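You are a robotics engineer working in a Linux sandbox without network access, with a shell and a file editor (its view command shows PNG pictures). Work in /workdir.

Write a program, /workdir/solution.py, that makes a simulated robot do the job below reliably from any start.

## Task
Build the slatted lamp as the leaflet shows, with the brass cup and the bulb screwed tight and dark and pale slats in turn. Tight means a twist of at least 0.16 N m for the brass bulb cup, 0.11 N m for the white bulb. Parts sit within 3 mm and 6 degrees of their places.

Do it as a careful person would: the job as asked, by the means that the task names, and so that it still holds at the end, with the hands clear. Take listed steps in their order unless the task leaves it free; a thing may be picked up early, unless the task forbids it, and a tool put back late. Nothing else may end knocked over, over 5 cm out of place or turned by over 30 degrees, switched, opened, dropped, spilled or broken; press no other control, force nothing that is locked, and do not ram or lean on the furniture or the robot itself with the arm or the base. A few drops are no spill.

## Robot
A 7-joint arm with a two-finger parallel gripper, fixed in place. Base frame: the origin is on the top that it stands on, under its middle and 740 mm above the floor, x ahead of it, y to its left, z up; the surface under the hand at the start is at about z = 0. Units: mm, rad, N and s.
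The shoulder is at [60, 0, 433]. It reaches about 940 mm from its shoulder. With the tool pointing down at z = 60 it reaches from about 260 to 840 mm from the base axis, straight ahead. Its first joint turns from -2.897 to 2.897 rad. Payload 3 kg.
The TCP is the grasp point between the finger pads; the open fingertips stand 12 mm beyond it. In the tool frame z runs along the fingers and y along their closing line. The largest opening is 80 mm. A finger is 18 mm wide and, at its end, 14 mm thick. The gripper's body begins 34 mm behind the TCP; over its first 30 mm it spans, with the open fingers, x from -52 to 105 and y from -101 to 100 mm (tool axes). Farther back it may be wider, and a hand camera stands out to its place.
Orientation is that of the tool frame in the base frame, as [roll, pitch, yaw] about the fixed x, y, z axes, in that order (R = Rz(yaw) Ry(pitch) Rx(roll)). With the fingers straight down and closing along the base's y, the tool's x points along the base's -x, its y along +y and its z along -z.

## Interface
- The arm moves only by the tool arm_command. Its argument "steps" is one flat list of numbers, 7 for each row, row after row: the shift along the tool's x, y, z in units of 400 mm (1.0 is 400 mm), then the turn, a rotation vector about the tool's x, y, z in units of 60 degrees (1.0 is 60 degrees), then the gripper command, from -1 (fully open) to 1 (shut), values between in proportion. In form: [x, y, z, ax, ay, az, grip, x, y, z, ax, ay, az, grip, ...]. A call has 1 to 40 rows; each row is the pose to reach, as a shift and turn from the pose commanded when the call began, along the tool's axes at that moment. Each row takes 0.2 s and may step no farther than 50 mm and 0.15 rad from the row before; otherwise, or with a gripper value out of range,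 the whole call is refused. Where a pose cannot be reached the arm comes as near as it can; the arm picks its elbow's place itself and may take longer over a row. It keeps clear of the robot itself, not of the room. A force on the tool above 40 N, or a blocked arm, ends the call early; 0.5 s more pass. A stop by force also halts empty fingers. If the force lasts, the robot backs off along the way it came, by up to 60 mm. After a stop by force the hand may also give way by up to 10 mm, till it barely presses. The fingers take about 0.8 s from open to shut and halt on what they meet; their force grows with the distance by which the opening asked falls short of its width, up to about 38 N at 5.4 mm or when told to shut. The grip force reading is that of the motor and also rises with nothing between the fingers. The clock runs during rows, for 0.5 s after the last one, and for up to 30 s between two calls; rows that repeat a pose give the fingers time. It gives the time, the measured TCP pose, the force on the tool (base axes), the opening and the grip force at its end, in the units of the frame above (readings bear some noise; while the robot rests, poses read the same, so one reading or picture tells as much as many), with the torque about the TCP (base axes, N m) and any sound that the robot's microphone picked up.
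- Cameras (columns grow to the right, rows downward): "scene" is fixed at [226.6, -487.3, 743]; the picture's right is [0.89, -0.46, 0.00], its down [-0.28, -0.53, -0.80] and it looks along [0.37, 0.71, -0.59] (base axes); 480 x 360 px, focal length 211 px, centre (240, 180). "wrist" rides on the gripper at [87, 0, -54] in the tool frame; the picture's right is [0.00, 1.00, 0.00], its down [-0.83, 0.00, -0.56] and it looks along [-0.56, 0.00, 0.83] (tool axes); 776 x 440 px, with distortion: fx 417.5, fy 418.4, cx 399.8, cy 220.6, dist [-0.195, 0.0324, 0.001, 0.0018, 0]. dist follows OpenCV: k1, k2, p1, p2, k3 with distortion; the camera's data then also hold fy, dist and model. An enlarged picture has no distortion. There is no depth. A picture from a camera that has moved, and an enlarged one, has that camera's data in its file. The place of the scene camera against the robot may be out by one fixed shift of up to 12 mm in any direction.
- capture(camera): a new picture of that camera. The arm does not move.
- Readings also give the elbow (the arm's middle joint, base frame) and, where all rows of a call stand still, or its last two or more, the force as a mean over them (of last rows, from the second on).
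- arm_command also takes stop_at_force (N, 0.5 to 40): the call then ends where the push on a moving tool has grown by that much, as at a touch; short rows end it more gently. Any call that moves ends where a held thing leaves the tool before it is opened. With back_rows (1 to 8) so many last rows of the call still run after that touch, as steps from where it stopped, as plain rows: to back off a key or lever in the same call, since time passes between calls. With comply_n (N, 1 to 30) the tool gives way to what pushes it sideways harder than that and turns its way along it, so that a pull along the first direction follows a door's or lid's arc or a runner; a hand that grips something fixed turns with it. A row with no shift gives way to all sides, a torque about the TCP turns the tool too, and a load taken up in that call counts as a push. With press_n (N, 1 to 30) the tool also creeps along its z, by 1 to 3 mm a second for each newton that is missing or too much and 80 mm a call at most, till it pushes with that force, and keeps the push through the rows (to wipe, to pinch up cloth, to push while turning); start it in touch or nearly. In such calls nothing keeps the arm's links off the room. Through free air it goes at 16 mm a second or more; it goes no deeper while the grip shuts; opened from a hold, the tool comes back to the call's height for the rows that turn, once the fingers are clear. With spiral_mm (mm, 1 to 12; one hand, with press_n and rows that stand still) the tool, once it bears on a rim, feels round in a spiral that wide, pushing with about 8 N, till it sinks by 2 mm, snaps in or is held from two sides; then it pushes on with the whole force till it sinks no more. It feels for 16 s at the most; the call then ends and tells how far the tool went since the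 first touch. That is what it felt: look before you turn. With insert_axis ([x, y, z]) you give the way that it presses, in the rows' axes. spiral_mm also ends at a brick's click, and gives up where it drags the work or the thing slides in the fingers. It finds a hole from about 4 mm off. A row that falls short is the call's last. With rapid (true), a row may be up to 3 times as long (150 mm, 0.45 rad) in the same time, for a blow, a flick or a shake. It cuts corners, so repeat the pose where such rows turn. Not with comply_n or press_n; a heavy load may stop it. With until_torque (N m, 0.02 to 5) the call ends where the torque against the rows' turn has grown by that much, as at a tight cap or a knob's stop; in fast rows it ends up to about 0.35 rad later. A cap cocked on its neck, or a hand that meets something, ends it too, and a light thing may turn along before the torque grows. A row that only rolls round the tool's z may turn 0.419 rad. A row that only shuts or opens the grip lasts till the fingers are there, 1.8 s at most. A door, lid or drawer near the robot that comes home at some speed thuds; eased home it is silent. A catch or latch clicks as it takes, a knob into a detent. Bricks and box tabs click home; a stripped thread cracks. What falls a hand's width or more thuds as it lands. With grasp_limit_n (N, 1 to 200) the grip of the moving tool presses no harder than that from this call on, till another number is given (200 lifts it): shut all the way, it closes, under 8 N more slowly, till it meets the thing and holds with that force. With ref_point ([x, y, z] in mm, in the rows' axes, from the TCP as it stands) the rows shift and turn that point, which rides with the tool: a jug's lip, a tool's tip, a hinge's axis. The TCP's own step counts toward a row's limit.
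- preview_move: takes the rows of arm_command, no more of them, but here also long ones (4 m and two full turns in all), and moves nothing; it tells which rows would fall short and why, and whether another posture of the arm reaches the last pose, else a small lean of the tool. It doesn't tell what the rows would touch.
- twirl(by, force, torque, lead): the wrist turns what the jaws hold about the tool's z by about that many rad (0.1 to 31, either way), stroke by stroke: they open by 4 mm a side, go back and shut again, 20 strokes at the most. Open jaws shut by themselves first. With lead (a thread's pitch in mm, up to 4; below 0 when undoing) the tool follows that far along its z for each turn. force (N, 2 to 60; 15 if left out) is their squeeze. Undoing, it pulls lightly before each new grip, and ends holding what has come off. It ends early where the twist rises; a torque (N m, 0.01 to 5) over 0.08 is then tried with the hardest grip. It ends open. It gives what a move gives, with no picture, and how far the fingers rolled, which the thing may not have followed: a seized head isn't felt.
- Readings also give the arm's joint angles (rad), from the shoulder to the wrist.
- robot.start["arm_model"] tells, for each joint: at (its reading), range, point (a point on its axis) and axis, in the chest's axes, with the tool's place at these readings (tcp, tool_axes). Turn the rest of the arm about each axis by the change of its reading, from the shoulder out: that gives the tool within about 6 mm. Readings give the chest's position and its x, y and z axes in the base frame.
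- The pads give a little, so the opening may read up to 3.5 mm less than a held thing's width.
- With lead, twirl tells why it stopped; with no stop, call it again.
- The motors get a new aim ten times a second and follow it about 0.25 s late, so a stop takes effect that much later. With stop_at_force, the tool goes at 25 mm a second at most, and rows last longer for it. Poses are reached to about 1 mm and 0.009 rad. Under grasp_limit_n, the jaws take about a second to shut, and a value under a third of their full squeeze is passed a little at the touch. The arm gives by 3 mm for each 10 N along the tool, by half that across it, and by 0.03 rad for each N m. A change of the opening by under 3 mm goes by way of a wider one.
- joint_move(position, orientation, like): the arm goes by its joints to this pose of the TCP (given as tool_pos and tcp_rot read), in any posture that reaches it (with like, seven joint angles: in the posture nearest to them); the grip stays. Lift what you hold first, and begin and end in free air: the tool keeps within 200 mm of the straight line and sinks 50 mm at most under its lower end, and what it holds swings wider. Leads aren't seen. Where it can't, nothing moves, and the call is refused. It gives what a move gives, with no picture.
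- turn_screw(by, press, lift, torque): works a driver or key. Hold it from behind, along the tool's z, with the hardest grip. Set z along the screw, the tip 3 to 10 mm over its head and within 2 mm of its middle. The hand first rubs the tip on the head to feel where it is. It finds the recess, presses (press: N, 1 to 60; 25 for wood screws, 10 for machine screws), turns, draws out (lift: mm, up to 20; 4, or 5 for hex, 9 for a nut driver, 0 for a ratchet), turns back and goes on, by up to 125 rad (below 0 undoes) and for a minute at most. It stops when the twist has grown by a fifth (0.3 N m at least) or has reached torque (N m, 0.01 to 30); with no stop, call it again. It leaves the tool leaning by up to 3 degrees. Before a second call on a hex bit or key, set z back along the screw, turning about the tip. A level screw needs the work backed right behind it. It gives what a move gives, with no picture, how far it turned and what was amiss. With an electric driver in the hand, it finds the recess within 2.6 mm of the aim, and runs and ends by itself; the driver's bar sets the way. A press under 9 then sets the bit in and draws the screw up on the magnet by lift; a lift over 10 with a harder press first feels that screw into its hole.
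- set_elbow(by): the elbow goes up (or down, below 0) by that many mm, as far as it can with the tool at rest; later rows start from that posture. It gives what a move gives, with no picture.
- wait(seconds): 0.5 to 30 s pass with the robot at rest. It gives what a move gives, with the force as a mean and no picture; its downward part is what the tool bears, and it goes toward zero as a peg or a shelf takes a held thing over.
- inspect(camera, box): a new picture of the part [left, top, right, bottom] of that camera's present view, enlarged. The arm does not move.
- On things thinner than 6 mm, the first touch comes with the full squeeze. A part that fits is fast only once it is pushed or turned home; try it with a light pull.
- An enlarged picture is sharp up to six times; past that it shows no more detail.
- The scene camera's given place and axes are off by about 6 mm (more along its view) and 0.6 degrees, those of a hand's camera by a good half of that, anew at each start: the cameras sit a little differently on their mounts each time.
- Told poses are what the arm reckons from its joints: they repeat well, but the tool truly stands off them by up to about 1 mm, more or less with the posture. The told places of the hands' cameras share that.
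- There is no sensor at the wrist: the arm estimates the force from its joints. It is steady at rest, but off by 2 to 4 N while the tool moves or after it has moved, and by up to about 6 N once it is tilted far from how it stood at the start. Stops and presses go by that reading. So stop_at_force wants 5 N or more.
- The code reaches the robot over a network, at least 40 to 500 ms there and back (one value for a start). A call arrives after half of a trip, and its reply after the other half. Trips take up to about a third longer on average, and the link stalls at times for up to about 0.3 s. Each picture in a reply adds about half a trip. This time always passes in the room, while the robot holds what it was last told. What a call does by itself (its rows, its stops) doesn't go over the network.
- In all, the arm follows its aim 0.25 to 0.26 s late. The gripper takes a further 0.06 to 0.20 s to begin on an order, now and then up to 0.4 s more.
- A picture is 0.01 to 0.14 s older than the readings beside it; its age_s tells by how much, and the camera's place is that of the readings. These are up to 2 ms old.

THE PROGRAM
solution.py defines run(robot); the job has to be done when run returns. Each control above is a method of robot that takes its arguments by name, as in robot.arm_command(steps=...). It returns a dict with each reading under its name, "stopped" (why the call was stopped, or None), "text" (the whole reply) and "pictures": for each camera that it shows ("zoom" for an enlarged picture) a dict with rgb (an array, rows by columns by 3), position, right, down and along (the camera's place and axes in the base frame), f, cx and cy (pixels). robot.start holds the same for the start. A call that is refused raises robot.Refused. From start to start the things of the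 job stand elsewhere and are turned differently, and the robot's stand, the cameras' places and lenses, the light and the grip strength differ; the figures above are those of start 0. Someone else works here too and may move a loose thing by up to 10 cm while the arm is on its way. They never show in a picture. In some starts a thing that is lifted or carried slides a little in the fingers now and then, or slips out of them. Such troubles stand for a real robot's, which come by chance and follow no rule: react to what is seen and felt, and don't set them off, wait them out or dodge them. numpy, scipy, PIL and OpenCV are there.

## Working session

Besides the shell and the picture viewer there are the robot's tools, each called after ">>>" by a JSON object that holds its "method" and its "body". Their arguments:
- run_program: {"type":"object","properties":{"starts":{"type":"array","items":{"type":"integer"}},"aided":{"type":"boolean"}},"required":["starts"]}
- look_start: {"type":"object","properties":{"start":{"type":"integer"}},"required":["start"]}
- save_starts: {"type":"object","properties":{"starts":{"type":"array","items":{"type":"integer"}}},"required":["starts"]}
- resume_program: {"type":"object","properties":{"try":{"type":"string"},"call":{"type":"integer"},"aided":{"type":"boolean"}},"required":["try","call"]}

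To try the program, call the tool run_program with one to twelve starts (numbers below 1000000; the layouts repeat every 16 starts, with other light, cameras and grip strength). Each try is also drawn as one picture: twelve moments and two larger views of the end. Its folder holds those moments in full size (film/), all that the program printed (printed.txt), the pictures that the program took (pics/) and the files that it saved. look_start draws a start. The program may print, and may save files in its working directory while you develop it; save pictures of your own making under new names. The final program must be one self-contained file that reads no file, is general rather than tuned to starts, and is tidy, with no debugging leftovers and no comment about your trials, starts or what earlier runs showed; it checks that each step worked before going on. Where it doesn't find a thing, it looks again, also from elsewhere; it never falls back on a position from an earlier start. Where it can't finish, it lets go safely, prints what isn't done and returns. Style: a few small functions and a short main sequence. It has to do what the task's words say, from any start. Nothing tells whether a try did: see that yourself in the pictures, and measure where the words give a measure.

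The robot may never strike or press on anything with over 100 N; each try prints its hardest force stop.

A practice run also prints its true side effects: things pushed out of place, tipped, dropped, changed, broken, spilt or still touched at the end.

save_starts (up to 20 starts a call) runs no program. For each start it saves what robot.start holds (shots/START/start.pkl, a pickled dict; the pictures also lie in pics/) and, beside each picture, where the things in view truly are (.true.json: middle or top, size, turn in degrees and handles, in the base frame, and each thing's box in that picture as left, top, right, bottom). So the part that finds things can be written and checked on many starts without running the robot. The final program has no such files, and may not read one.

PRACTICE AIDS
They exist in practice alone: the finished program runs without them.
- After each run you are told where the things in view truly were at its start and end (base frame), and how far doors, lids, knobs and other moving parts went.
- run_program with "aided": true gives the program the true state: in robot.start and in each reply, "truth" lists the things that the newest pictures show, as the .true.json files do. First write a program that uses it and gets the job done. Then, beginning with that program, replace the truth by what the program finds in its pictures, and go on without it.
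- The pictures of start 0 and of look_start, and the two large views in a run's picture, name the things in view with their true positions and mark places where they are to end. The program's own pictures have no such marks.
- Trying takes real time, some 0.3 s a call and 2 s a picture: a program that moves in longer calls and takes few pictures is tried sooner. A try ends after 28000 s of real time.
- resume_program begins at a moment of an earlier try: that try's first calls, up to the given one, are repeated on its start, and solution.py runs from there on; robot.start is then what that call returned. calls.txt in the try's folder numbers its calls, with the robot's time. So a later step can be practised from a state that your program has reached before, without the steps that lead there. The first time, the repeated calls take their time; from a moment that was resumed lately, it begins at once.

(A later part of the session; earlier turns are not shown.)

```bash
cd /workdir && cat src/b_vision.py src/c_arm.py
```

```text
# ---------------------------------------------------------------- seeing

# Colours against the mat's, as log(red / green), log(green / blue) and log(green): their means and spreads.
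COLOURS = {
    'mat': ((0, 0, 0), (.06, .06, .45)),
    'foot': ((.34, .43, .25), (.06, .12, .35)),
    'walnut': ((.5, .55, -.7), (.14, .3, .45)),
    'maple': ((.19, .18, .4), (.06, .1, .4)),
    'disc': ((1, .6, -.7), (.3, .35, .5)),
    'spool': ((.6, .62, -.25), (.1, .25, .35)),
    'hub': ((.3, .25, .42), (.06, .1, .35)),
    'cup': ((.28, 1.35, -.3), (.1, .45, .45)),
    'bulb': ((.09, -.04, .65), (.05, .05, .4)),
}
STEP = .5   # pixels between the readings across an edge


class View:
    """A picture of the wrist camera, as maps of colour and of edges."""

    def __init__(self, picture, hand):
        self.hand, self.told = hand, shift(*picture['position'])
        self.told[:3, :3] = Rotation.from_matrix(np.transpose([picture[k] for k in ('right', 'down', 'along')])).as_matrix()
        self.camera, self.lens = self.told, picture['dist'][:4]
        self.focal, self.middle = np.array([picture['f'], picture['fy']]), np.array([picture['cx'], picture['cy']]) - .5
        rgb = cv2.GaussianBlur(picture['rgb'].astype(np.float32), (0, 0), .8)
        self.colour = np.log(rgb + 8) @ np.float32([[1, 0, 0], [-1, 1, 1], [0, -1, 0]])
        self.mat = np.median(self.colour[self.colour[..., 0] <= np.percentile(self.colour[..., 0], 30)], 0)
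        tones = rgb @ np.float32([[.33, 1, 0], [.33, -1, .8], [.33, 0, -.8]])
        slope = (cv2.Scharr(tones, -1, 1, 0) + 1j * cv2.Scharr(tones, -1, 0, 1)) / 32
        doubled = np.sum(slope ** 2, 2) / (cv2.GaussianBlur(tones[..., 0], (0, 0), 3) + 20) ** 2
        # The strength of the edge at each pixel, along twice its normal's angle.
        self.edges = np.dstack([doubled.real, doubled.imag]) / np.sqrt(np.abs(doubled) + 1e-9)[..., None]
        self.broad = cv2.GaussianBlur(self.edges / (norm(self.edges, axis=2, keepdims=True) + .04), (0, 0), 1.2)

    @property
    def eye(self):
        return self.camera[:3, 3]

    def pixels(self, points):
        local = (points - self.eye) @ self.camera[:3, :3]
        x, y = np.moveaxis(np.clip(local[..., :2] / np.maximum(local[..., 2:], 1e-3), -3, 3), -1, 0)
        (k1, k2, p1, p2), r2 = self.lens, x * x + y * y
        scale = 1 + k1 * r2 + k2 * r2 * r2
        bent = [x * scale + 2 * p1 * x * y + p2 * (r2 + 2 * x * x), y * scale + 2 * p2 * x * y + p1 * (r2 + 2 * y * y)]
        return np.stack(bent, -1) * self.focal + self.middle

    def shows(self, pixels):
        return ((pixels > 3) & (pixels < np.array(self.colour.shape[1::-1]) - 4)).all(-1)

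    def read(self, image, pixels):
        x, y = np.moveaxis(np.clip(pixels + .5, 0, np.array(image.shape[1::-1]) - 1).astype(int), -1, 0)
        return image[y, x]

    def across(self, middles, directions):
        """For bits of edge: their pixels, their unit normals and their lengths in the picture."""
        start, end = self.pixels(middles - directions / 2), self.pixels(middles + directions / 2)
        length = norm(end - start, axis=1) + 1e-6
        return (start + end) / 2, (end - start)[:, ::-1] * [1, -1] / length[:, None], length

    def trace(self, part, others, reach):
        """Follows the visible contours of part and looks for edges up to reach pixels to either side.

        For each bit of contour: how far it moves across itself as the part shifts, turns about its centre
        or looks fatter; its length; and how strong an edge lies at each step across it.
        """
        outline, crease = part.contours(apply(inv(part.pose), self.eye[None])[0])
        bits = part.edges[outline | crease] @ part.pose[:3, :3].T
        middles = bits[:, 0] + part.pose[:3, 3]
        seen = self.shows(self.pixels(middles))
        for other in [part, *self.hand, *others]:
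            seen[seen] = ~other.hides(middles[seen], self.eye, -.5 if other is part else .7)
        if not seen.any():
            return np.zeros((0, 7)), np.zeros(0), np.zeros((0, 2 * int(reach / STEP) + 1))
        bits, middles, outline = bits[seen], middles[seen], outline[outline | crease][seen]
        pixels, normals, lengths = self.across(middles, bits[:, 1])
        self.last = middles  # DEV
        moved = self.pixels(middles[:, None] + .1 * np.eye(3)) - self.pixels(middles)[:, None]
        shifts = np.einsum('nij,nj->ni', moved, normals) / .1
        fatter = outline * np.sign(np.sum(shifts * (bits[:, 2] + bits[:, 3]), 1))
        steps = np.arange(-int(reach / STEP) - 1, int(reach / STEP) + 2) * STEP
        line = (pixels[:, None] + steps[:, None] * normals[:, None]).astype(np.float32)
        found = cv2.remap(self.edges, line, None, cv2.INTER_CUBIC)
        strength = np.einsum('nsk,nk->ns', found, doubled(normals))
        strength = np.maximum(strength - np.abs(np.einsum('nsk,nk->ns', found, doubled(normals)[:, ::-1] * [1, -1])), 0)
        middle = strength[:, 1:-1]
        peaks = np.where((middle > strength[:, :-2]) & (middle >= strength[:, 2:]), middle / (middle + .025), 0)
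        return np.column_stack([shifts, np.cross(middles - part.centre, shifts), fatter]), lengths, peaks


def doubled(normals):
    x, y = normals.T
    return np.column_stack([x * x - y * y, 2 * x * y])


def fit(parts, views, others, spread, pivot=None):
    """Moves the parts as one onto the edges in the views.

    spread gives the likely shifts and turns about the pivot, as rows of six in base axes, or as six values.
    Returns the share of the contours that lies on an edge, and the information about the shift.
    """
    spread = np.diag(spread) if np.ndim(spread) == 1 else np.array(spread)
    basis = np.block([[spread.T, np.zeros((6, 1))], [np.zeros((1, len(spread))), .5]])
    pivot = parts[0].centre if pivot is None else pivot
    poses, state, dice = [part.pose for part in parts], np.zeros(basis.shape[1]), np.random.default_rng(0)
    for reach, scatter in ((40, (1, .4, .15)), (8, ())):
        traces = []
        for view in views:
            for part in parts:
                moves, lengths, peaks = view.trace(part, [other for other in others if other is not part], reach)
                moves[:, 3:6] += np.cross(part.centre - pivot, moves[:, :3])
                traces.append((moves @ basis, lengths / 30, peaks))
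        moves, weights, peaks = (np.concatenate(column) for column in zip(*traces))
        if weights.sum() < 1:
            return 0, np.zeros((3, 3))
        steps, traced = (np.arange(peaks.shape[1]) - peaks.shape[1] // 2) * STEP, state * (np.arange(len(state)) < len(spread))
        for size in scatter:
            blur = np.clip(size * np.sqrt(np.mean(moves ** 2)) / 3, 1, 3) / STEP
            ridges = np.pad(gaussian_filter1d(peaks, blur, mode='constant') * blur * 2.5, ((0, 0), (1, 1)))
            trials = state + np.vstack([state * 0, dice.normal(0, size, (1500, len(state)))])
            index = np.clip(np.rint(((trials - traced) @ moves.T + reach) / STEP) + 1, 0, ridges.shape[1] - 1)
            gains = np.minimum(ridges, 1)[np.arange(len(moves)), index.astype(int)] @ weights
            state = trials[np.argmax(4 * gains - np.sum(trials ** 2, 1) / 2)]
        for blur in (2, 1.5, 1.2, 1, 1, .8, .8, .8):
            pull = peaks ** 2 * np.exp(-((steps - (moves @ (state - traced))[:, None]) / blur) ** 2 / 2)
            trust = 6 * weights * pull.sum(1) / (pull.sum(1) + .15)
            aim = pull @ steps / (pull.sum(1) + 1e-9) + moves @ traced
            normal = moves.T * trust @ moves + np.eye(len(state))
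            state = np.linalg.solve(normal, moves.T @ (trust * aim))
        change = basis @ state
        for part, pose in zip(parts, poses):
            part.pose = shift(*pivot + change[:3]) @ turn(*change[3:6]) @ shift(*-pivot) @ pose
    close = np.abs(steps - (moves @ (state - traced))[:, None]) < 1.3
    fit.last = moves, weights, peaks, state  # DEV
    return weights @ np.minimum(2 * (peaks * close).max(1), 1) / weights.sum(), (basis @ inv(normal) @ basis.T)[:3, :3]


def calibrate(parts, views, others):
    """How the camera sits off its told place, such that all views agree on where the parts stand."""
    offset = np.zeros(6)
    for spread in (5, 4, 3, 3):
        sightings = []
        for view in views:
            view.camera = view.told @ shift(*offset[:3]) @ turn(*offset[3:])
            for index, part in enumerate(parts):
                pose, centre, axes = part.pose, part.centre, view.camera[:3, :3]
                match, doubt = fit([part], [view], others, [spread, spread, spread, 0, 0, .01])
                if match > .7:
                    effect = np.zeros((3, 6 + 2 * len(parts)))
                    effect[:, :6] = np.hstack([-axes, np.cross(centre - view.eye, axes.T).T])
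                    effect[:2, 6 + 2 * index:8 + 2 * index] = np.eye(2)
                    weight = inv(np.linalg.cholesky(doubt + .3 ** 2 * np.eye(3)))
                    sightings.append(weight @ np.column_stack([effect, part.centre - centre]))
                part.pose = pose
        sightings, trust = np.array(sightings), np.ones(len(sightings))
        prior = np.diag(1 / np.array([3, 3, 3, .006, .006, .006, *[20] * 2 * len(parts)]))
        prior = np.column_stack([prior, -prior[:, :6] @ offset])
        for _ in range(8):
            rows = np.vstack([*(sightings * trust[:, None, None]), prior])
            change = np.linalg.lstsq(rows[:, :-1], rows[:, -1])[0]
            trust = 1 / np.sqrt(1 + np.sum((sightings @ [*change, -1]) ** 2, 1) / 2)
        offset += change[:6]
        for part, step in zip(parts, change[6:].reshape(-1, 2)):
            part.pose = shift(*step) @ part.pose
    calibrate.last = offset, len(sightings), np.median(norm(sightings @ [*change, -1], axis=1))  # DEV
    return shift(*offset[:3]) @ turn(*offset[3:])
# ---------------------------------------------------------------- moving

class Mishap(Exception):
    """A step did not work out."""


def climb(tool, height):
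    """Waypoints straight up from tool to that height, leaning where the arm is folded or stretched too far."""
    azimuth, reach, z, side, inward, roll = to_polar(tool)
    if height < z + 25:
        return [tool]
    if reach < 335:
        inward = max(inward, min((335 - reach) / 250, .7))
    if reach > 765:
        inward = min(inward, (765 - reach) / 210)
    return [from_polar(azimuth, reach, level, side, inward, roll) for level in (z + 25, height)]


class Arm:
    """Moves the hand among known solids."""

    def __init__(self, robot):
        self.robot, self.reply, self.chain = robot, robot.start, Chain(robot.start)
        self.opening = robot.start['width']   # as asked for; zero while gripping
        self.held, self.hold = None, None     # the part in the hand, and its pose in the tool frame

    @property
    def tool(self):
        pose = shift(*self.reply['tool_pos'])
        pose[:3, :3] = Rotation.from_euler('xyz', self.reply['tcp_rot']).as_matrix()
        return pose

    def rows(self, poses):
        moves = inv(self.tool) @ poses
        grip = np.full(len(moves), np.clip(1 - self.opening / 40, -1, 1))
        return np.column_stack([moves[:, :3, 3] / 400, rotvec(moves) / (np.pi / 3), grip]).ravel().tolist()

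    def command(self, poses, **options):
        self.reply = self.robot.arm_command(steps=self.rows(poses), **options)
        if self.held:
            self.held.pose = self.tool @ self.hold
            if self.reply['width'] < self.held_width - 4.5:
                part, self.held = self.held, None
                raise Mishap(f'the {part.name} has left the fingers')

    def move(self, *waypoints, **options):
        """Goes through the waypoints; tells whether it got to the last one without a stop."""
        poses = route([self.tool, *waypoints])
        for start in range(0, len(poses), 20):
            self.command(poses[start:start + 20], **options)
            if self.reply['stopped'] or 'out of reach' in self.reply['text']:
                return False
        return True

    def grip(self, opening):
        self.opening = opening
        self.command(self.tool[None])
        return self.reply['width']

    def reaches(self, waypoints):
        steps = self.rows(route([self.tool, *waypoints], step=130)[:40])
        return 'short' not in self.robot.preview_move(steps=steps)['text']

    def costs(self, tools, opening, solids, spared=(), load=None):
        """How awkward each tool pose is; infinite where it is out of reach or touches something.

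        The fingers and the load's points (in the tool frame) may touch the spared solids and the table.
        """
        angles, joints, reached = self.chain.solve(tools)
        forearm = joints[:, 4, None] + np.linspace(0, .6, 4)[:, None] * (joints[:, 3] - joints[:, 4])[:, None]
        body, tips = apply(tools, HAND[:, :3]), fingers(opening)
        gaps = [distance(forearm, solids) - 72, body[..., 2] - HAND[:, 3],
                distance(body, [*solids, *spared]) - HAND[:, 3], distance(apply(tools, tips[:, :3]), solids) - tips[:, 3]]
        if load is not None:
            gaps.append(distance(apply(tools, load), solids))
        gap = np.hstack(gaps).min(1)
        strain = 30 * np.maximum(angles[:, 3] - 2.9, 0) + 8 * np.maximum(.8 - angles[:, 3], 0)
        strain += np.maximum(np.abs(angles[:, 6] + .6) - 1.5, 0) + np.abs(angles[:, 4])
        return np.where(reached & (gap > 2), strain + (np.maximum(25 - gap, 0) / 8) ** 2, np.inf)

    def way(self, goal, solids, lowest=0):
        """Waypoints up, across at no less than the lowest height, and down to goal; None if all are blocked."""
        start, ways = self.tool, []
        for rise in (0, 50, 110, 180, 280):
            height = max(start[2, 3], goal[2, 3], lowest) + rise
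            up, down = climb(start, height), climb(goal, height)[::-1]
            middle = (to_polar(up[-1]) + to_polar(down[0])) / 2
            ways.append([*up, *down, goal])
            ways.append([*up, from_polar(middle[0], 420, height, roll=middle[5]), *down, goal])
        routes = [route([start, *way], step=25) for way in ways]
        load = apply(self.hold, self.held.points) if self.held else None
        costs = self.costs(np.concatenate(routes), self.reply['width'], solids, load=load) + .3
        totals = [part.sum() for part in np.split(costs, np.cumsum([len(poses) for poses in routes])[:-1])]
        return ways[np.argmin(totals)] if np.isfinite(min(totals)) else None

    def travel(self, goal, solids, lowest=0, then=()):
        """Goes to goal through free air, if there is a way and the poses after it are in reach too."""
        self.raise_elbow()
        way = self.way(goal, solids, lowest)
        if way is None or not self.reaches([*way, *then]):
            return False
        if not self.move(*way):
            raise Mishap('the arm was stopped on its way')
        return True

    def raise_elbow(self):
        angles, joints, reached = self.chain.solve(self.tool[None])
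        sag = joints[0, 3, 2] - self.reply['elbow'][2]
        if reached[0] and angles[0, 3] < 2.95 and sag > 15:
            self.reply = self.robot.set_elbow(by=float(sag))


    def repose(self, goal):
        """Goes to goal by the joints, ending with the elbow up; tells whether there was a way."""
        try:
            self.reply = self.robot.joint_move(
                position=goal[:3, 3].tolist(), like=self.chain.solve(goal[None])[0][0].tolist(),
                orientation=Rotation.from_matrix(goal[:3, :3]).as_euler('xyz').tolist())
        except self.robot.Refused:
            return False
        return True

    def get_ready(self):
        """Goes high over the bench. A forearm caught behind the post comes back between post and shoulder."""
        azimuth, reach, z, _, _, roll = to_polar(self.tool)
        ready = from_polar(np.clip(azimuth, -1, 1), 360, 450)
        self.move(from_polar(azimuth, reach, max(z, 330), roll=roll))
        if not self.repose(ready) and azimuth > 1.5:
            self.move(from_polar(azimuth, 500, 400, roll=roll), from_polar(3.1, 500, 450, roll=roll))
            self.reply = self.robot.set_elbow(by=200)
            self.move(from_polar(3.1, 130, 680), from_polar(1, 130, 680))
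            self.repose(ready)
```

```bash
cd /workdir && cat src/d_job.py dev/aid.py
```

```text
# ---------------------------------------------------------------- the job

LEANS = np.radians([0, 8, -8, 16, -16, 24, -24, 32, -32, 40, -40, 48, -48])
ROUND = turn(z=np.arange(24) * np.pi / 12)
HOVER = 45


class Job:
    """The workplace as last seen, and the steps of the work."""

    def __init__(self, robot):
        self.robot, self.arm, self.rack = robot, Arm(robot), None
        self.part = {kind: Part(kind) for kind in PROFILES}
        self.foot, self.slats = self.part['foot'], []
        self.foot.mounted, self.foot.seat = True, shift()

    @property
    def parts(self):
        return [part for part in [*self.part.values(), *self.slats] if part.pose is not None]

    def core(self):
        """The lamp so far, without its slats."""
        return [part for part in self.part.values() if part.mounted]

    def solids(self, *but):
        parts = [part for part in self.parts if part not in but and part is not self.arm.held]
        fixed = ROBOT_SOLIDS + (bench_solids(self.rack, self.leaflet) if self.rack is not None else [])
        return fixed + [solid for part in parts for solid in part.solids()]

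    def set_lamp(self, pose):
        for part in self.parts:
            if part.mounted:
                part.pose = pose @ part.seat

    # ---- where a part can be held, and where it can go

    def grasps(self, part):
        """Tool poses that hold part, the poses to come from, the widths held and the costs, best first."""
        upright = part.pose[2, 2] > .9
        sides = ROUND[::6] if part.kind == 'slat' else ROUND
        closing = (part.pose @ sides)[:, :3, 1]
        widths = np.where(np.arange(len(sides)) % 2 & (part.kind == 'slat'), 30, part.width)
        level = np.abs(closing[:, 2]) < .14
        side, leans, holds = (grid.ravel() for grid in np.meshgrid(np.flatnonzero(level), LEANS, part.holds))
        yaws, widths = np.arctan2(-closing[side, 0], closing[side, 1]), widths[side]
        x, y, z = (part.pose @ shift(z=holds - 2 * (widths != part.width)))[:, :3, 3].T
        floor = 13.5 if part.kind == 'hub' and upright else 1.5
        z = np.maximum(z, floor + 12 * np.cos(leans) + 9 * np.abs(np.sin(leans)))
        tools = shift(x, y, z) @ turn(z=yaws) @ turn(y=leans) @ DOWN
        hovers = shift(z=HOVER) @ tools if part.kind in ('slat', 'foot') else tools @ shift(z=-HOVER)
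        costs = 8 * np.abs(leans) + 3 * (widths != part.width) + (holds - part.holds[0]) / 5
        for width in set(widths):
            some = widths == width
            costs[some] += self.reach_costs(tools[some], hovers[some], width + 10, [part])
        order = np.argsort(costs)[:np.isfinite(costs).sum()]
        return tools[order], hovers[order], widths[order], costs[order]

    def reach_costs(self, tools, hovers, opening, touched):
        """The cost of each short move from a hover to a tool pose, where the fingers may touch those parts."""
        spared = [solid for part in touched if part is not self.arm.held for solid in part.solids()]
        costs = self.arm.costs(np.concatenate([tools, hovers]), opening, self.solids(*touched), spared)
        return costs.reshape(2, -1).mean(0)

    def seats(self, part):
        """The poses at which part is let go on the lamp, and how far above them it clears the lamp's top."""
        if part.kind == 'slat':
            hub = self.part['hub']
            slots = hub.pose @ HUB_SLOTS[int('maple' in part.name)::2]
            return self.vacant(slots), 20
        height = {'cup': 178, 'bulb': 205}.get(part.kind, max(SEATS[part.kind], 160 - part.holds[0]))
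        top = max(other.pose[2, 3] + other.height for other in self.core())
        return shift(*self.foot.pose[:2, 3], height) @ ROUND, top + 12 - height

    def vacant(self, slots):
        """Both ways round for each slot that holds no slat."""
        taken = np.array([slat.pose[:3, 3] for slat in self.slats if slat is not self.arm.held])
        slots = slots[norm(slots[:, None, :3, 3] - taken, axis=2).min(1) > 15]
        return np.concatenate([slots, slots @ turn(z=np.pi)])

    def place_costs(self, part, goals, rise, holds, widths):
        """For each hold (row) and goal (column), the cost of putting part there."""
        tools = (goals[None] @ inv(holds)[:, None]).reshape(-1, 4, 4)
        widths, costs = np.repeat(widths, len(goals)), np.zeros(len(tools))
        pose, part.pose = part.pose, None
        for width in set(widths):
            some = widths == width
            costs[some] = self.reach_costs(tools[some], shift(z=rise) @ tools[some], width + 8,
                                           [other for other in self.core() if other is not part])
        part.pose = pose
        return (costs + 3 * tilt(tools)).reshape(len(holds), -1)

    def options(self, part, goals, rise):
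        """The grasps (cost, tool, hover, width) with which part can be put at one of the goals, best first."""
        tools, hovers, widths, costs = (values[:12] for values in self.grasps(part))
        if not len(tools) or not len(goals):
            return []
        costs = costs + self.place_costs(part, goals, rise, inv(tools) @ part.pose, widths).min(1)
        return [(costs[i], tools[i], hovers[i], widths[i]) for i in np.argsort(costs) if np.isfinite(costs[i])]

    def resting_places(self, part):
        """Poses to put part down at, from which it can be taken to the lamp."""
        pose, places = part.pose, []
        for place in self.vacant(self.rack @ RACK_SLOTS):
            part.pose = place
            options = self.options(part, *self.seats(part))
            if options:
                places.append((options[0][0], place))
        part.pose = pose
        return np.array([place for cost, place in places if cost < min(cost for cost, _ in places) + 5])

    # ---- picking and placing

    def pick(self, part, goals, rise):
        """Takes part with a grasp that suits one of the goals; False if there is none."""
        arm = self.arm
        for _, tool, hover, width in self.options(part, goals, rise):
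            arm.grip(width + 10)
            if arm.travel(hover, self.solids(), lowest=hover[2, 3] + 40, then=[tool, hover, *climb(hover, 240)]):
                break
        else:
            return False
        before = part.pose
        self.look_at(part)
        change = shift(*(part.pose - before)[:3, 3])
        if norm(change[:3, 3]) > 8:
            raise Mishap(f'the {part.name} has moved')
        tool, hover = change @ tool, change @ hover
        arm.move(hover)
        if not arm.move(tool, stop_at_force=10):
            arm.move(hover)
            raise Mishap(f'the fingers met something on the way to the {part.name}')
        if not -4 < arm.grip(0) - width < 2:
            arm.grip(width + 10)
            arm.move(hover)
            raise Mishap(f'the fingers did not close on the {part.name}')
        arm.held, arm.hold, arm.held_width = part, inv(arm.tool) @ part.pose, arm.reply['width']
        arm.move(shift(z=8) @ arm.tool, hover)
        self.look_in_hand()
        return True

    def bring(self, goals, rise, lowest=0):
        """Carries the held part to a pose that far above the handiest goal; returns that goal's index."""
        arm = self.arm
        costs = self.place_costs(arm.held, goals, rise, arm.hold[None], [arm.held_width])[0]
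        tools = goals @ inv(arm.hold)
        costs = costs + .4 * np.abs([to_polar(tool)[5] - to_polar(arm.tool)[5] for tool in tools])
        for index in np.argsort(costs)[:min(6, np.isfinite(costs).sum())]:
            above = shift(z=rise) @ tools[index]
            if arm.travel(above, self.solids(), lowest + tools[index, 2, 3] - goals[index, 2, 3], [tools[index]]):
                return index
        raise Mishap(f'there is no way to bring the {arm.held.name} to its place')

    def align(self, goal):
        """Moves the held part to goal, and trims the error that the first move leaves."""
        arm = self.arm
        for _ in range(3):
            arm.move(goal @ inv(arm.hold))
            if norm((arm.held.pose - goal)[:2, 3]) < .5:
                break

    def lower(self, goal):
        """Lowers the held part to goal, feeling for the hole if it lands on the rim."""
        arm = self.arm
        for attempt in range(3):
            arm.move(shift(z=goal[2, 3] - 1 - arm.held.pose[2, 3]) @ arm.tool, stop_at_force=10)
            print('   lower', attempt, round(arm.held.pose[2, 3] - goal[2, 3], 1), arm.reply['wrist_force'])  # DEV
            if arm.held.pose[2, 3] < goal[2, 3] + 2:
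                return
            if attempt == 1:
                arm.command(arm.tool[None], press_n=12, spiral_mm=4, insert_axis=(-arm.tool[2, :3]).tolist())
        arm.move(shift(z=25) @ arm.tool)
        raise Mishap(f'the {arm.held.name} does not go in')

    def release(self):
        arm = self.arm
        arm.held = None
        arm.grip(arm.held_width + 9)

    def put_down(self, places):
        arm = self.arm
        place = places[self.bring(places, 20)]
        self.look_in_hand()
        self.align(shift(z=18) @ place)
        self.lower(place)
        part = arm.held
        self.release()
        arm.move(shift(z=HOVER) @ arm.tool)
        part.pose = place
        self.set_lamp(self.foot.pose)
        self.look_at(part)

    # ---- the steps

    def fetch(self, parts):
        """Takes the handiest of the parts so that it can go on the lamp, by way of a resting place if need be."""
        best = [min([option[0] for option in self.options(part, *self.seats(part))] + [1e3]) for part in parts]
        for part in (parts[i] for i in np.argsort(best) if best[i] < 1e3):
            if self.pick(part, *self.seats(part)):
                return
        for part in parts:
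            places = self.resting_places(part)
            if self.pick(part, places, 20):
                self.put_down(places)
                if self.pick(part, *self.seats(part)):
                    return
        raise Mishap(f'the {parts[0].name} is out of reach')

    def insert(self):
        """Puts the held part on the lamp and lets go."""
        arm, part = self.arm, self.arm.held
        goals, rise = self.seats(part)
        top = max(other.pose[2, 3] + other.height for other in self.parts if other.mounted) + 12
        index = self.bring(goals, max(rise, top - goals[0, 2, 3]), top)
        self.look_at_lamp()
        self.look_in_hand()
        goal = self.seats(part)[0][index]
        self.align(shift(z=rise - 4) @ goal)
        if part.kind == 'slat':
            self.look_at_lamp()
            self.look_in_hand()
            goal = self.seats(part)[0][index]
            self.align(shift(z=rise - 4) @ goal)
        self.lower(goal)
        self.release()
        part.mounted, part.seat = True, inv(self.foot.pose) @ shift(z=SEATS[part.kind] - goal[2, 3]) @ goal
        part.pose = self.foot.pose @ part.seat
        return part

    def screw(self, part, torque, pitch):
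        """Turns part home with the tool upright on the lamp's axis."""
        arm = self.arm
        azimuth, reach = to_polar(self.foot.pose @ DOWN)[:2]
        height = {'cup': 178, 'bulb': 205}[part.kind] + part.holds[0]
        if tilt(arm.tool) > .05:
            arm.move(shift(z=HOVER) @ arm.tool, from_polar(azimuth, reach, height + HOVER, roll=.6))
        arm.move(from_polar(azimuth, reach, height, roll=.6), stop_at_force=10)
        for _ in range(3):
            arm.reply = self.robot.twirl(by=25, force=20, torque=torque, lead=pitch)
            arm.opening = arm.reply['width']
            print('   twirl', arm.reply['stopped'], arm.reply.get('fingers rolled'), arm.reply.get('heard'), arm.reply['tool_pos'])  # DEV
            if 'twist' in (arm.reply['stopped'] or ''):
                return
        raise Mishap(f'the {part.name} does not come tight')

    def mount(self, parts):
        """Puts one of the parts in its place on the lamp, and checks that it sits there."""
        for _ in range(6):
            try:
                if not self.arm.held:
                    self.fetch([part for part in parts if not part.mounted])
                part = self.insert()
                if part.kind in ('cup', 'bulb'):
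                    self.screw(part, *{'cup': (.25, 1.5), 'bulb': (.17, 2.8)}[part.kind])
                self.arm.move(shift(z=HOVER) @ self.arm.tool)
                self.check_seat(part)
                return
            except Mishap as mishap:
                print(mishap)
                self.recover()
        raise Mishap(f'the {parts[0].name} could not be put in its place')

    def lamp_fits(self, site):
        """Whether the hand has room all round a lamp at site, and at the rack beside it."""
        solids = self.solids(self.foot)
        around = np.concatenate([site @ shift(z=z) @ ROUND[::3] @ DOWN for z in (210, 260, 400)])
        fine = np.isfinite(self.arm.costs(around, 50, solids)).reshape(3, -1)
        lamp = [(site, (0, 0, 0), (0, 0, 280), 65)]
        picks = self.rack @ RACK_SLOTS[:, None] @ shift(z=103) @ ROUND[::12] @ DOWN
        gaps = (distance(apply(picks, HAND[:, :3]), lamp) - HAND[:, 3]).min(2)
        return fine.sum(1).min() >= 7 and gaps.max(1).min() > 8 and 335 < norm(site[:2, 3] - [60, 0]) < 720

    def make_room(self):
        """Moves the foot to the nearest free place if the lamp can't be built where it stands."""
        if self.lamp_fits(self.foot.pose):
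            return
        u, v = np.meshgrid(np.arange(-780, 300, 20), np.arange(-400, 200, 20))
        spots = (self.rack @ shift(u.ravel(), v.ravel()))[:, :3, 3]
        room = np.minimum(distance(spots + 10 * UP, self.solids(self.foot)), distance(spots + 80 * UP, ROBOT_SOLIDS) - 80)
        spots = spots[room > 140]
        spots = spots[np.argsort(norm(spots - self.foot.pose[:3, 3], axis=1) )]
        site = next((shift(*spot) for spot in spots if self.lamp_fits(shift(*spot))), None)
        if site is None or not self.pick(self.foot, site @ ROUND, 20):
            raise Mishap('there is no room to build the lamp')
        self.put_down(site @ ROUND)


def run(robot):
    job = Job(robot)
    try:
        job.survey()
        job.make_room()
        for kind in ('cone', 'ball', 'disc', 'spool', 'hub', 'cup', 'bulb'):
            job.mount([job.part[kind]])
        for wood in ('walnut', 'maple'):
            for _ in range(4):
                job.mount([slat for slat in job.slats if wood in slat.name])
    except (Mishap, robot.Refused) as mishap:
        print('Not finished:', mishap)
    job.finish()

# ======== aided hooks
import pickle, traceback
np.set_printoptions(precision=1, suppress=True, linewidth=200)
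LOG = []
_print = print
def print(*a):
    _print(*a, file=open('all.txt', 'a'))
    t = str(a[0])
    if '##' in t or t.startswith(('the ', 'there', 'Not', 'Trace', 'no ')) or 'Error' in t: _print(*a)
def snap(self, tag, part=None, zoom=None):
    arm = self.arm
    if zoom is not None:
        r = self.robot.inspect(camera='wrist', box=zoom)
    elif getattr(self, '_at', None) is arm.reply:
        LOG[-1]['tag'] += '+' + tag; return self._truth
    else:
        r = self.robot.capture(camera='wrist')
    self._at, self._truth = arm.reply, r['truth']
    LOG.append(dict(tag=tag, part=part and part.name, clock=arm.reply['clock'], tool=arm.tool, held=arm.held and arm.held.name, hold=arm.hold, width=arm.reply['width'],
                    truth=r['truth'], zoom=zoom is not None, poses=[(p.name, p.mounted, p.pose) for p in self.parts], rack=self.rack))
    return r['truth']
def match(self, part, truth):
    c = (part.pose @ shift(z=part.height / 2))[:3, 3]
    L = [t for t in truth if (t['name'] == part.name if part.kind == 'slat' else t['name'].split()[-1] == part.kind)]
    return (min(L, key=lambda t: norm(t['centre'] - c)), c) if L else (None, c)
def true_pose(t, part):
    return shift(*t['centre'][:2], t['foot_top_z'][0]) @ turn(z=np.radians(t['yaw']))
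def survey(self):
    arm = self.arm; truth = self.robot.start['truth']
    arm.get_ready()
    a0 = np.clip(to_polar(arm.tool)[0], -.9, .9)
    for az, lean in ((.7, 0), (0, 0), (-.7, 0), (-.6, .55), (0, .55), (.6, .55)):
        if not arm.travel(from_polar(a0 + az, 360, 450, inward=lean), self.solids(), 420): print('no survey way', az, lean, arm.reply['joint angles'])
        truth = truth + snap(self, 'survey')
    S = {}
    for t in truth:
        k = t['name'].split()[-1]
        if k == 'slat': S[tuple(np.round(np.array(t['centre']) / 4))] = t
        elif k in self.part: self.part[k].pose = true_pose(t, self.part[k])
    for t in S.values():
        if all(norm(p.pose[:2, 3] - t['centre'][:2]) > 10 for p in self.slats):
            p = Part('slat', t['name']); p.pose = true_pose(t, p); self.slats.append(p)
    c = np.mean([p.pose[:3, 3] for p in self.slats], 0); self.rack = shift(*c[:2]) @ turn(z=np.radians(t['yaw']))
    i = int(np.argmin([norm(np.array(f) - [*c[:2], *self.part['hub'].pose[:2, 3]]) for f in LAYOUTS])); self.leaflet = self.rack @ leaf(i)
    az, r = to_polar(self.foot.pose @ DOWN)[:2]
    for roll, y, z in ((-1.2, 0, 235), (-.3, 70, 270), (.6, 0, 235), (1.5, -70, 270), (2.4, 0, 235)):
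        if not arm.travel(from_polar(az, r, z, roll=roll) @ shift(y=y), self.solids(), 240): print('no calib way', roll)
        snap(self, 'calib'); look_at_lamp(self)
    print('survey done', i, len(self.slats), arm.reply['clock'])
def look_at(self, part):
    t, c = match(self, part, snap(self, 'look', part))
    if t is None or t['tilt'] > 10: raise Mishap(f'{part.name} not seen upright {t}')
    d = t['centre'] - c
    if norm(d) > 2.5: print('  ##', self.arm.reply['clock'], part.name, 'moved', d)
    if norm(d) > 1: part.pose = shift(*d[:2]) @ part.pose
    if part is self.foot: self.set_lamp(part.pose)
def look_in_hand(self):
    arm = self.arm; part = arm.held
    t, c = match(self, part, snap(self, 'hand', part))
    if t is None: print('  in hand unseen'); return
    d = (t['centre'] - c) @ arm.tool[:3, :3]; mine = np.degrees(np.arccos(np.clip(part.pose[2, 2], -1, 1)))
    if norm(d) > 2.6 or abs(t['tilt'] - mine) > 2:
        print('  ##', arm.reply['clock'], part.name, 'in hand off', d, 'tilt', t['tilt'], round(mine), 'w', arm.reply['width'])
        if part.kind == 'slat' and t['tilt'] > 1 and mine < 1:
            arm.hold = turn(y=np.sign(d[0]) * np.radians(t['tilt'])) @ arm.hold; part.pose = arm.tool @ arm.hold
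            c = (part.pose @ shift(z=part.height / 2))[:3, 3]; d = (t['centre'] - c) @ arm.tool[:3, :3]
        arm.hold = shift(d[0], 0, d[2]) @ arm.hold; part.pose = arm.tool @ arm.hold
def look_at_lamp(self):
    truth = snap(self, 'lamp')
    t, c = match(self, self.foot, truth)
    if t is None: print('  foot unseen'); return
    d = t['centre'] - c
    if norm(d) > 3: print('  ##', self.arm.reply['clock'], 'foot moved', d)
    self.set_lamp(shift(*t['centre'][:2]) @ turn(z=np.radians(t['yaw'])))
    hub = self.part['hub']
    if hub.mounted:
        t, c = match(self, hub, truth)
        if t:
            P = true_pose(t, hub); a = rotvec(inv(hub.pose) @ P)[2]
            if any(s.mounted for s in self.slats) or getattr(self, '_hub', 0): P = P @ turn(z=-np.round(a / (np.pi / 4)) * np.pi / 4)
            self._hub = 1; hub.pose = P; hub.seat = inv(self.foot.pose) @ P
def check_seat(self, part):
    look_at_lamp(self)
    t, c = match(self, part, snap(self, 'seat', part))
    print(self.arm.reply['clock'], part.name, 'seat', t and (t['centre'] - c, t['tilt']))
    if t is None or norm(t['centre'] - c) > 5:
        part.mounted = False
        if t: part.pose = true_pose(t, part)
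        raise Mishap('not seated')
def recover(self):
    arm = self.arm
    print('  ## recover', arm.reply['clock'], arm.reply['stopped'], arm.reply.get('heard'), arm.tool[:3, 3], arm.reply['width'])
    arm.move(*climb(arm.tool, arm.tool[2, 3] + 60))
    if arm.held: return
    arm.reply = self.robot.wait(seconds=2); snap(self, 'recover')
    truth = self._truth + self.robot.capture(camera='scene')['truth']
    look_at_lamp(self)
    for part in self.parts:
        if part.mounted: continue
        t, c = match(self, part, truth)
        if t is None: print('   unseen', part.name); continue
        if part.kind == 'slat':
            others = [match(self, s, truth)[0] for s in self.slats if s is not part and s.pose is not None]
            if norm(t['centre'] - c) > 5:
                L = [u for u in truth if u['name'] == part.name and all(o is None or norm(np.subtract(u['centre'], o['centre'])) > 3 for o in others)]
                if L: t = L[0]
        if norm(t['centre'] - c) > 3 or t['tilt'] > 5:
            print('  ## now', part.name, t['centre'], 'tilt', t['tilt'], 'yaw', t['yaw'], 'was', c)
            part.pose = true_pose(t, part)
            if t['tilt'] > 10 and not (t['tilt'] > 170 and part.kind in ('ball', 'disc', 'spool')): raise RuntimeError('fallen over')
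def finish(self):
    self.arm.move(*climb(self.arm.tool, 380)); snap(self, 'end')
for f in (survey, look_at, look_in_hand, look_at_lamp, check_seat, recover, finish): setattr(Job, f.__name__, f)
_run = run
def run(robot):
    try: _run(robot)
    except Exception: print(traceback.format_exc()[-500:])
    pickle.dump(LOG, open('log.pkl', 'wb'))
LAYOUTS = [[396, 57, 664.0, 560.0], [240, 220, 80.0, 790.0], [220, -290, 729.0, -149.0], [290, -120, 676.0, 428.0], [680, 390, 80.0, 390.0], [170, -340, 827.0, -351.0], [396, 57, 712.0, 431.0], [220, -340, 757.0, -180.0], [270, -240, 852.0, -23.0], [630, 340, -7.0, 283.0], [240, 170, 156.0, 818.0], [396, -156, 739.0, 254.0], [780, 290, 234.0, 84.0], [170, -290, 622.0, -27.0], [220, -290, 812.0, -155.0], [220, -290, 848.0, -183.0]]
def leaf(i):
    u,v,a={0:(-394,126,0),4:(-410,105,0),2:(-428,140,0),3:(-364,90,-3),5:(-399,127,0),6:(-414,116,-3),7:(-437,122,0),8:(-422,104,-2),9:(-382,121,-1),10:(-410,101,7),11:(-412,106,0),12:(-376,129,0),13:(-420,77,-3)}.get(i%16,(-380,95,0))
    return shift(u,v)@turn(z=np.radians(a))
```

```bash
cd /workdir && cat src/a_model.py
```

```text
"""Builds the slatted lamp: beads and hub on the rod, cup and bulb screwed tight, slats in turn.

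Lengths are in mm, angles in rad, poses are 4 x 4 matrices in the base frame.
"""
import cv2
import numpy as np
from numpy.linalg import inv, norm
from scipy.ndimage import gaussian_filter1d
from scipy.spatial import ConvexHull
from scipy.spatial.transform import Rotation

# ---------------------------------------------------------------- geometry

UP = np.array([0., 0, 1])
DOWN = np.diag([-1., 1, -1, 1])


def shift(x=0, y=0, z=0):
    """Translations; the arguments may be arrays."""
    offset = np.stack(np.broadcast_arrays(x, y, z), -1)
    pose = np.tile(np.eye(4), offset.shape[:-1] + (1, 1))
    pose[..., :3, 3] = offset
    return pose


def turn(x=0, y=0, z=0):
    """Rotations by a rotation vector; the arguments may be arrays."""
    vector = np.stack(np.broadcast_arrays(x, y, z), -1).astype(float)
    pose = np.tile(np.eye(4), vector.shape[:-1] + (1, 1))
    pose[..., :3, :3] = Rotation.from_rotvec(vector.reshape(-1, 3)).as_matrix().reshape(vector.shape + (3,))
    return pose


def rotvec(pose):
    return Rotation.from_matrix(pose[..., :3, :3]).as_rotvec()


def apply(pose, points):
    return points @ np.swapaxes(pose[..., :3, :3], -1, -2) + pose[..., None, :3, 3]


def tilt(tool):
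    """The angle between the fingers and straight down."""
    return np.arccos(np.clip(-tool[..., 2, 2], -1, 1))


# ---------------------------------------------------------------- the parts and the bench

# Things as stacks of convex pieces. A level of a piece is (height, radius) or (height, half length, half width).
PROFILES = {
    'foot': [[(0, 66), (3, 70), (19, 70), (28, 62)], [(28, 36), (30, 36), (34, 33)], [(34, 5), (188, 5)]],
    'cone': [[(0, 26.5), (1.5, 28), (9, 28), (26, 16.5), (27, 15)]],
    'ball': [[(0, 12), (6, 20), (15.5, 24.5), (24.5, 24.5), (34, 20), (40, 12)]],
    'disc': [[(0, 22), (3, 25), (13, 25), (16, 22)]],
    'spool': [[(0, 18), (2, 20), (10, 20), (16, 13)], [(16, 13), (22, 20), (30, 20), (32, 18)]],
    'hub': [[(0, 60), (12, 60)], [(12, 16), (24, 16)]],
    'cup': [[(0, 15), (47, 15)]],
    'bulb': [[(0, 4), (5, 6.5), (23.5, 6.9)], [(24, 10.5), (37, 13)],
             [(37, 13), (45, 19), (57.5, 22.3), (68, 19.5), (76, 11), (80, .1)]],
    'slat': [[(0, 10, 3), (12, 10, 3)], [(12, 15, 4), (104, 15, 4), (111, 11, 4), (115, 5, 4)]],
    'rack': [[(0, 130, 60), (16, 130, 60)]],
    'block': [[(0, 25, 25), (37, 25, 25)]],
    'leaflet': [[(0, 225, 1), (320, 225, 1)]],
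    'finger': [[(-40, 12, 15), (13, 11, 8)]],
}
BORES = {'cone': 6, 'ball': 6, 'disc': 6, 'spool': 6, 'hub': 6, 'cup': 7}
HUB_SLOTS = turn(z=np.arange(8) * np.pi / 4) @ shift(48) @ turn(z=np.pi / 2)
RACK_SLOTS = shift(np.tile([-90, -30, 30, 90], 2), np.repeat([-35, 35], 4), 5)
# The height of each part's lower end in the finished lamp, in the leaflet's order.
SEATS = {'foot': 0, 'cone': 34, 'ball': 61, 'disc': 101, 'spool': 117, 'hub': 149, 'cup': 173, 'bulb': 197, 'slat': 149}
# Where each part can be held: its width there, and the heights over its lower end, the best first.
HOLDS = {'foot': (10, 168), 'cone': (56, 12), 'ball': (49, 20, 29), 'disc': (50, 12, 18), 'spool': (40, 18, 34),
         'hub': (32, 24), 'cup': (30, 34, 44, 53), 'bulb': (44, 60), 'slat': (8, 103)}


def section(z, x, y=None):
    """The corners of a level, anticlockwise."""
    if y is not None:
        return np.array([(x, y, z), (-x, y, z), (-x, -y, z), (x, -y, z)], float)
    angle = np.arange(48) * np.pi / 24
    return np.column_stack([x * np.cos(angle), x * np.sin(angle), np.full(48, z)])


def edges(sections):
    """The outer edges of a stack of sections in short bits: rows of middle, direction and the two faces' normals."""
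    around, along = np.roll(sections, -1, 1) - sections, sections[1:] - sections[:-1]
    faces = np.cross(around[:-1] + around[1:], along)
    faces /= norm(faces, axis=2, keepdims=True)
    rows = np.vstack([np.stack([sections[1:-1], around[1:-1], faces[:-1], faces[1:]], 2),
                      np.stack([sections[:-1], along, faces, np.roll(faces, 1, 1)], 2)]).reshape(-1, 4, 3)
    bits = []
    for start, vector, *normals in rows[np.sum(np.cross(rows[:, 2], rows[:, 3]) * rows[:, 1], 1) < -1e-6]:
        count = int(norm(vector) / 5) + 1
        bits += [(start + vector * (i + .5) / count, vector / count, *normals) for i in range(count)]
    return np.array(bits)


class Part:
    """A thing on the bench: its shape, and its pose as last seen."""

    def __init__(self, kind, pose=None):
        self.kind, self.name, self.pose, self.mounted = kind, kind, pose, False
        self.pieces = [np.vstack([section(*level) for level in piece]) for piece in PROFILES[kind]]
        self.planes = [np.unique(ConvexHull(piece).equations.round(4), axis=0) for piece in self.pieces]
        self.points = np.vstack(self.pieces)
        self.height = self.points[:, 2].max()
        self.width, *self.holds = HOLDS.get(kind, (0,))
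        levels = list(dict.fromkeys(sum(PROFILES[kind], [])))
        bore = (BORES.get(kind, .01),) * (len(levels[0]) - 1)
        levels = [(0, *bore), *levels, (self.height, *bore)]
        if kind in BORES:
            levels = [(3, *bore), *levels, (self.height - 3, *bore)]
        self.edges = edges(np.array([section(*level) for level in levels]))
        if kind in ('hub', 'rack'):
            slots, top = (HUB_SLOTS, 12) if kind == 'hub' else (RACK_SLOTS, 11)
            rim = np.array([section(top, 12, 5), section(top, 10.3, 3.3), section(top - 3, 10.3, 3.3)])
            self.edges = np.vstack([self.edges, *(edges(apply(slot, rim)) for slot in slots)])

    @property
    def centre(self):
        return (self.pose @ shift(z=self.height / 2))[:3, 3]

    def contours(self, eyes):
        """Which bits of edge are outlines, and which are creases, for eyes given in the part's frame."""
        middles, _, first, second = self.edges.transpose(1, 0, 2)
        one, other = (eyes @ normal.T > np.sum(normal * middles, 1) for normal in (first, second))
        return one ^ other, one & other & (np.sum(first * second, 1) < .5)

    def hides(self, points, eye, margin):
        """Whether the part, grown by the margin, stands between each point and the eye."""
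        local, hidden = apply(inv(self.pose), np.vstack([points, eye])), np.zeros(len(points), bool)
        for planes in self.planes:
            outside = local @ planes[:, :3].T + planes[:, 3] - margin
            near, far = outside[:-1], outside[-1]
            cut = near / (near - far + 1e-9)
            enters = np.where(near > 0, np.where(far > 0, 2, cut), 0).max(1)
            hidden |= enters < np.where(far > 0, cut, 1).min(1)
        return hidden

    def solids(self):
        boxes = [(piece.min(0), piece.max(0)) for piece in self.pieces]
        if len(PROFILES[self.kind][0][0]) == 3:
            return [(self.pose, low, high, 0) for low, high in boxes]
        return [(self.pose, low * UP, high * UP, high[0]) for low, high in boxes]


# A solid is (frame, low corner, high corner, radius by which it is widened in the frame's x and y).
ROBOT_SOLIDS = [
    (shift(), (-205, -130, 60), (140, 210, 100), 0),      # the stand's plate
    (shift(-175, 172), (0, 0, 0), (0, 0, 1500), 35),      # its post
    (shift(), (0, 0, 100), (60, 0, 230), 80),             # the arm's foot
    (shift(60), (0, 0, 100), (0, 0, 480), 70),            # its first link
]


def bench_solids(rack, leaflet):
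    """What stands on the bench besides the parts. The block and the wall are fixed to it like the rack."""
    return [
        (rack, (-130, -60, 0), (130, 60, 16), 0),
        (rack @ shift(-420, 45), (-26, -26, 0), (26, 26, 38), 0),
        (leaflet @ turn(x=-0.5), (-450, 0, 0), (0, 170, 325), 0),
        (rack, (-1500, 335, 0), (1500, 1000, 800), 0),
    ]


def distance(points, solids):
    """From each point to the nearest solid; zero inside."""
    nearest = np.full(points.shape[:-1], 1e3)
    for frame, low, high, radius in solids:
        local = (points - frame[:3, 3]) @ frame[:3, :3]
        out = np.maximum(np.maximum(low - local, local - high), 0)
        side = np.maximum(np.hypot(out[..., 0], out[..., 1]) - radius, 0)
        nearest = np.minimum(nearest, np.hypot(side, out[..., 2]))
    return nearest


# ---------------------------------------------------------------- the arm and the hand

def spheres(low, high, radius):
    """Rows of (x, y, z, radius) that fill a box."""
    axes = [np.linspace(a + radius, b - radius, int(np.ceil((b - a - 2 * radius) / (1.3 * radius))) + 1)
            for a, b in zip(low, high)]
    return np.stack(np.meshgrid(*axes, [radius]), -1).reshape(-1, 4)


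HAND = np.vstack([
    spheres((-23, -103, -116), (23, 103, -35), 12),       # body
    spheres((-54, -22, -87), (-31, 22, -47), 8),          # connector
    spheres((74, -17, -89), (113, 17, -51), 12),          # camera
    spheres((25, -8, -108), (85, 8, -78), 8),             # its stalk
    spheres((-46, -94, -162), (46, 106, -105), 26),       # flange
    spheres((-52, -52, -295), (52, 52, -140), 50),        # last link
])


def fingers(opening):
    finger = np.vstack([spheres((-10, 0, -11), (10, 14, 12), 5), spheres((-10, 8, -24), (10, 21, -9), 6.5),
                        spheres((-11, 13, -38), (11, 26, -19), 6.5)])
    finger[:, 1] += opening / 2
    return np.vstack([finger, finger * [1, -1, 1, 1]])


def to_polar(tool):
    """A tool pose as azimuth, reach, height, lean (two angles) and roll, all as seen from the shoulder."""
    x, y, z = tool[:3, 3] - [60, 0, 0]
    azimuth = np.arctan2(y, x)
    frame = turn(z=-azimuth) @ tool @ DOWN
    lean = np.cross(UP, frame[:3, 2]) / np.sinc(tilt(tool) / np.pi)
    roll = rotvec(turn(*-lean) @ frame)[2]
    return np.array([azimuth, np.hypot(x, y), z, lean[0], lean[1], (roll + 2.35) % (2 * np.pi) - 2.35])


def from_polar(azimuth, reach, z, side=0, inward=0, roll=0):
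    return shift(60) @ turn(z=azimuth) @ shift(reach, 0, z) @ turn(side, inward) @ turn(z=roll) @ DOWN


def route(waypoints, step=42):
    """Poses at most one row apart that swing round the shoulder through the waypoints."""
    polar = [to_polar(pose) for pose in waypoints]
    poses = []
    for a, b in zip(polar, polar[1:]):
        fine = from_polar(*np.linspace(a, b, 21).T)
        moves = inv(fine[:-1]) @ fine[1:]
        rows = 20 * max(norm(moves[:, :3, 3], axis=1).max() / step, norm(rotvec(moves), axis=1).max() / (step / 330))
        poses += list(from_polar(*np.linspace(a, b, int(rows) + 2)[1:].T))
    return np.array(poses)


class Chain:
    """The arm's kinematics, from the model that the robot gives."""

    def __init__(self, start):
        model, chest = start['arm_model'], np.array(start['chest position'])
        self.rest, self.axes = np.array(model['at']), np.array(model['axis'])
        self.low, self.high = np.array(model['range']).T
        self.points = model['point'] + chest
        self.tool = shift(*model['tcp'] + chest)
        self.tool[:3, :3] = np.transpose(model['tool_axes'])

    def forward(self, angles):
        frame, points, axes = np.tile(np.eye(4), (len(angles), 1, 1)), [], []
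        for point, axis, change in zip(self.points, self.axes, (angles - self.rest).T):
            points.append(frame[:, :3, :3] @ point + frame[:, :3, 3])
            axes.append(frame[:, :3, :3] @ axis)
            frame = frame @ shift(*point) @ turn(*np.outer(axis, change)) @ shift(*-point)
        return frame @ self.tool, np.stack(points, 1), np.stack(axes, 1)

    def solve(self, tools):
        """Joint angles with the elbow up, the joints' places, and whether each pose is reached."""
        angles = np.array([(p[0], .3, 0, 2.1, 0, .7, -p[5]) for p in map(to_polar, tools)])
        # The elbow joint may pass its limit a little: there the robot swings its elbow aside instead.
        low, high = self.low + [.1, .1, .1, .42, .1, .06, .1], self.high + [-.1, -.1, -.1, .075, -.1, -.1, -.1]
        for step in range(40):
            angles = np.clip(angles, low, high)
            now, points, axes = self.forward(angles)
            error = np.hstack([(tools - now)[:, :3, 3] / 300, rotvec(tools @ inv(now))])[..., None]
            jacobian = np.dstack([np.cross(axes, now[:, None, :3, 3] - points) / 300, axes]).transpose(0, 2, 1)
            inverse = jacobian.transpose(0, 2, 1) @ inv(jacobian @ jacobian.transpose(0, 2, 1) + 1e-3 * np.eye(6))
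            upright = (angles * [0, 0, -.2, 0, 0, 0, 0])[..., None] * (step < 30)
            change = (inverse @ (error - jacobian @ upright) + upright)[..., 0]
            angles = angles + change / np.maximum(1, np.abs(change).max(1, keepdims=True) / .4)
        return angles, points, norm(error[..., 0], axis=1) < .003
```

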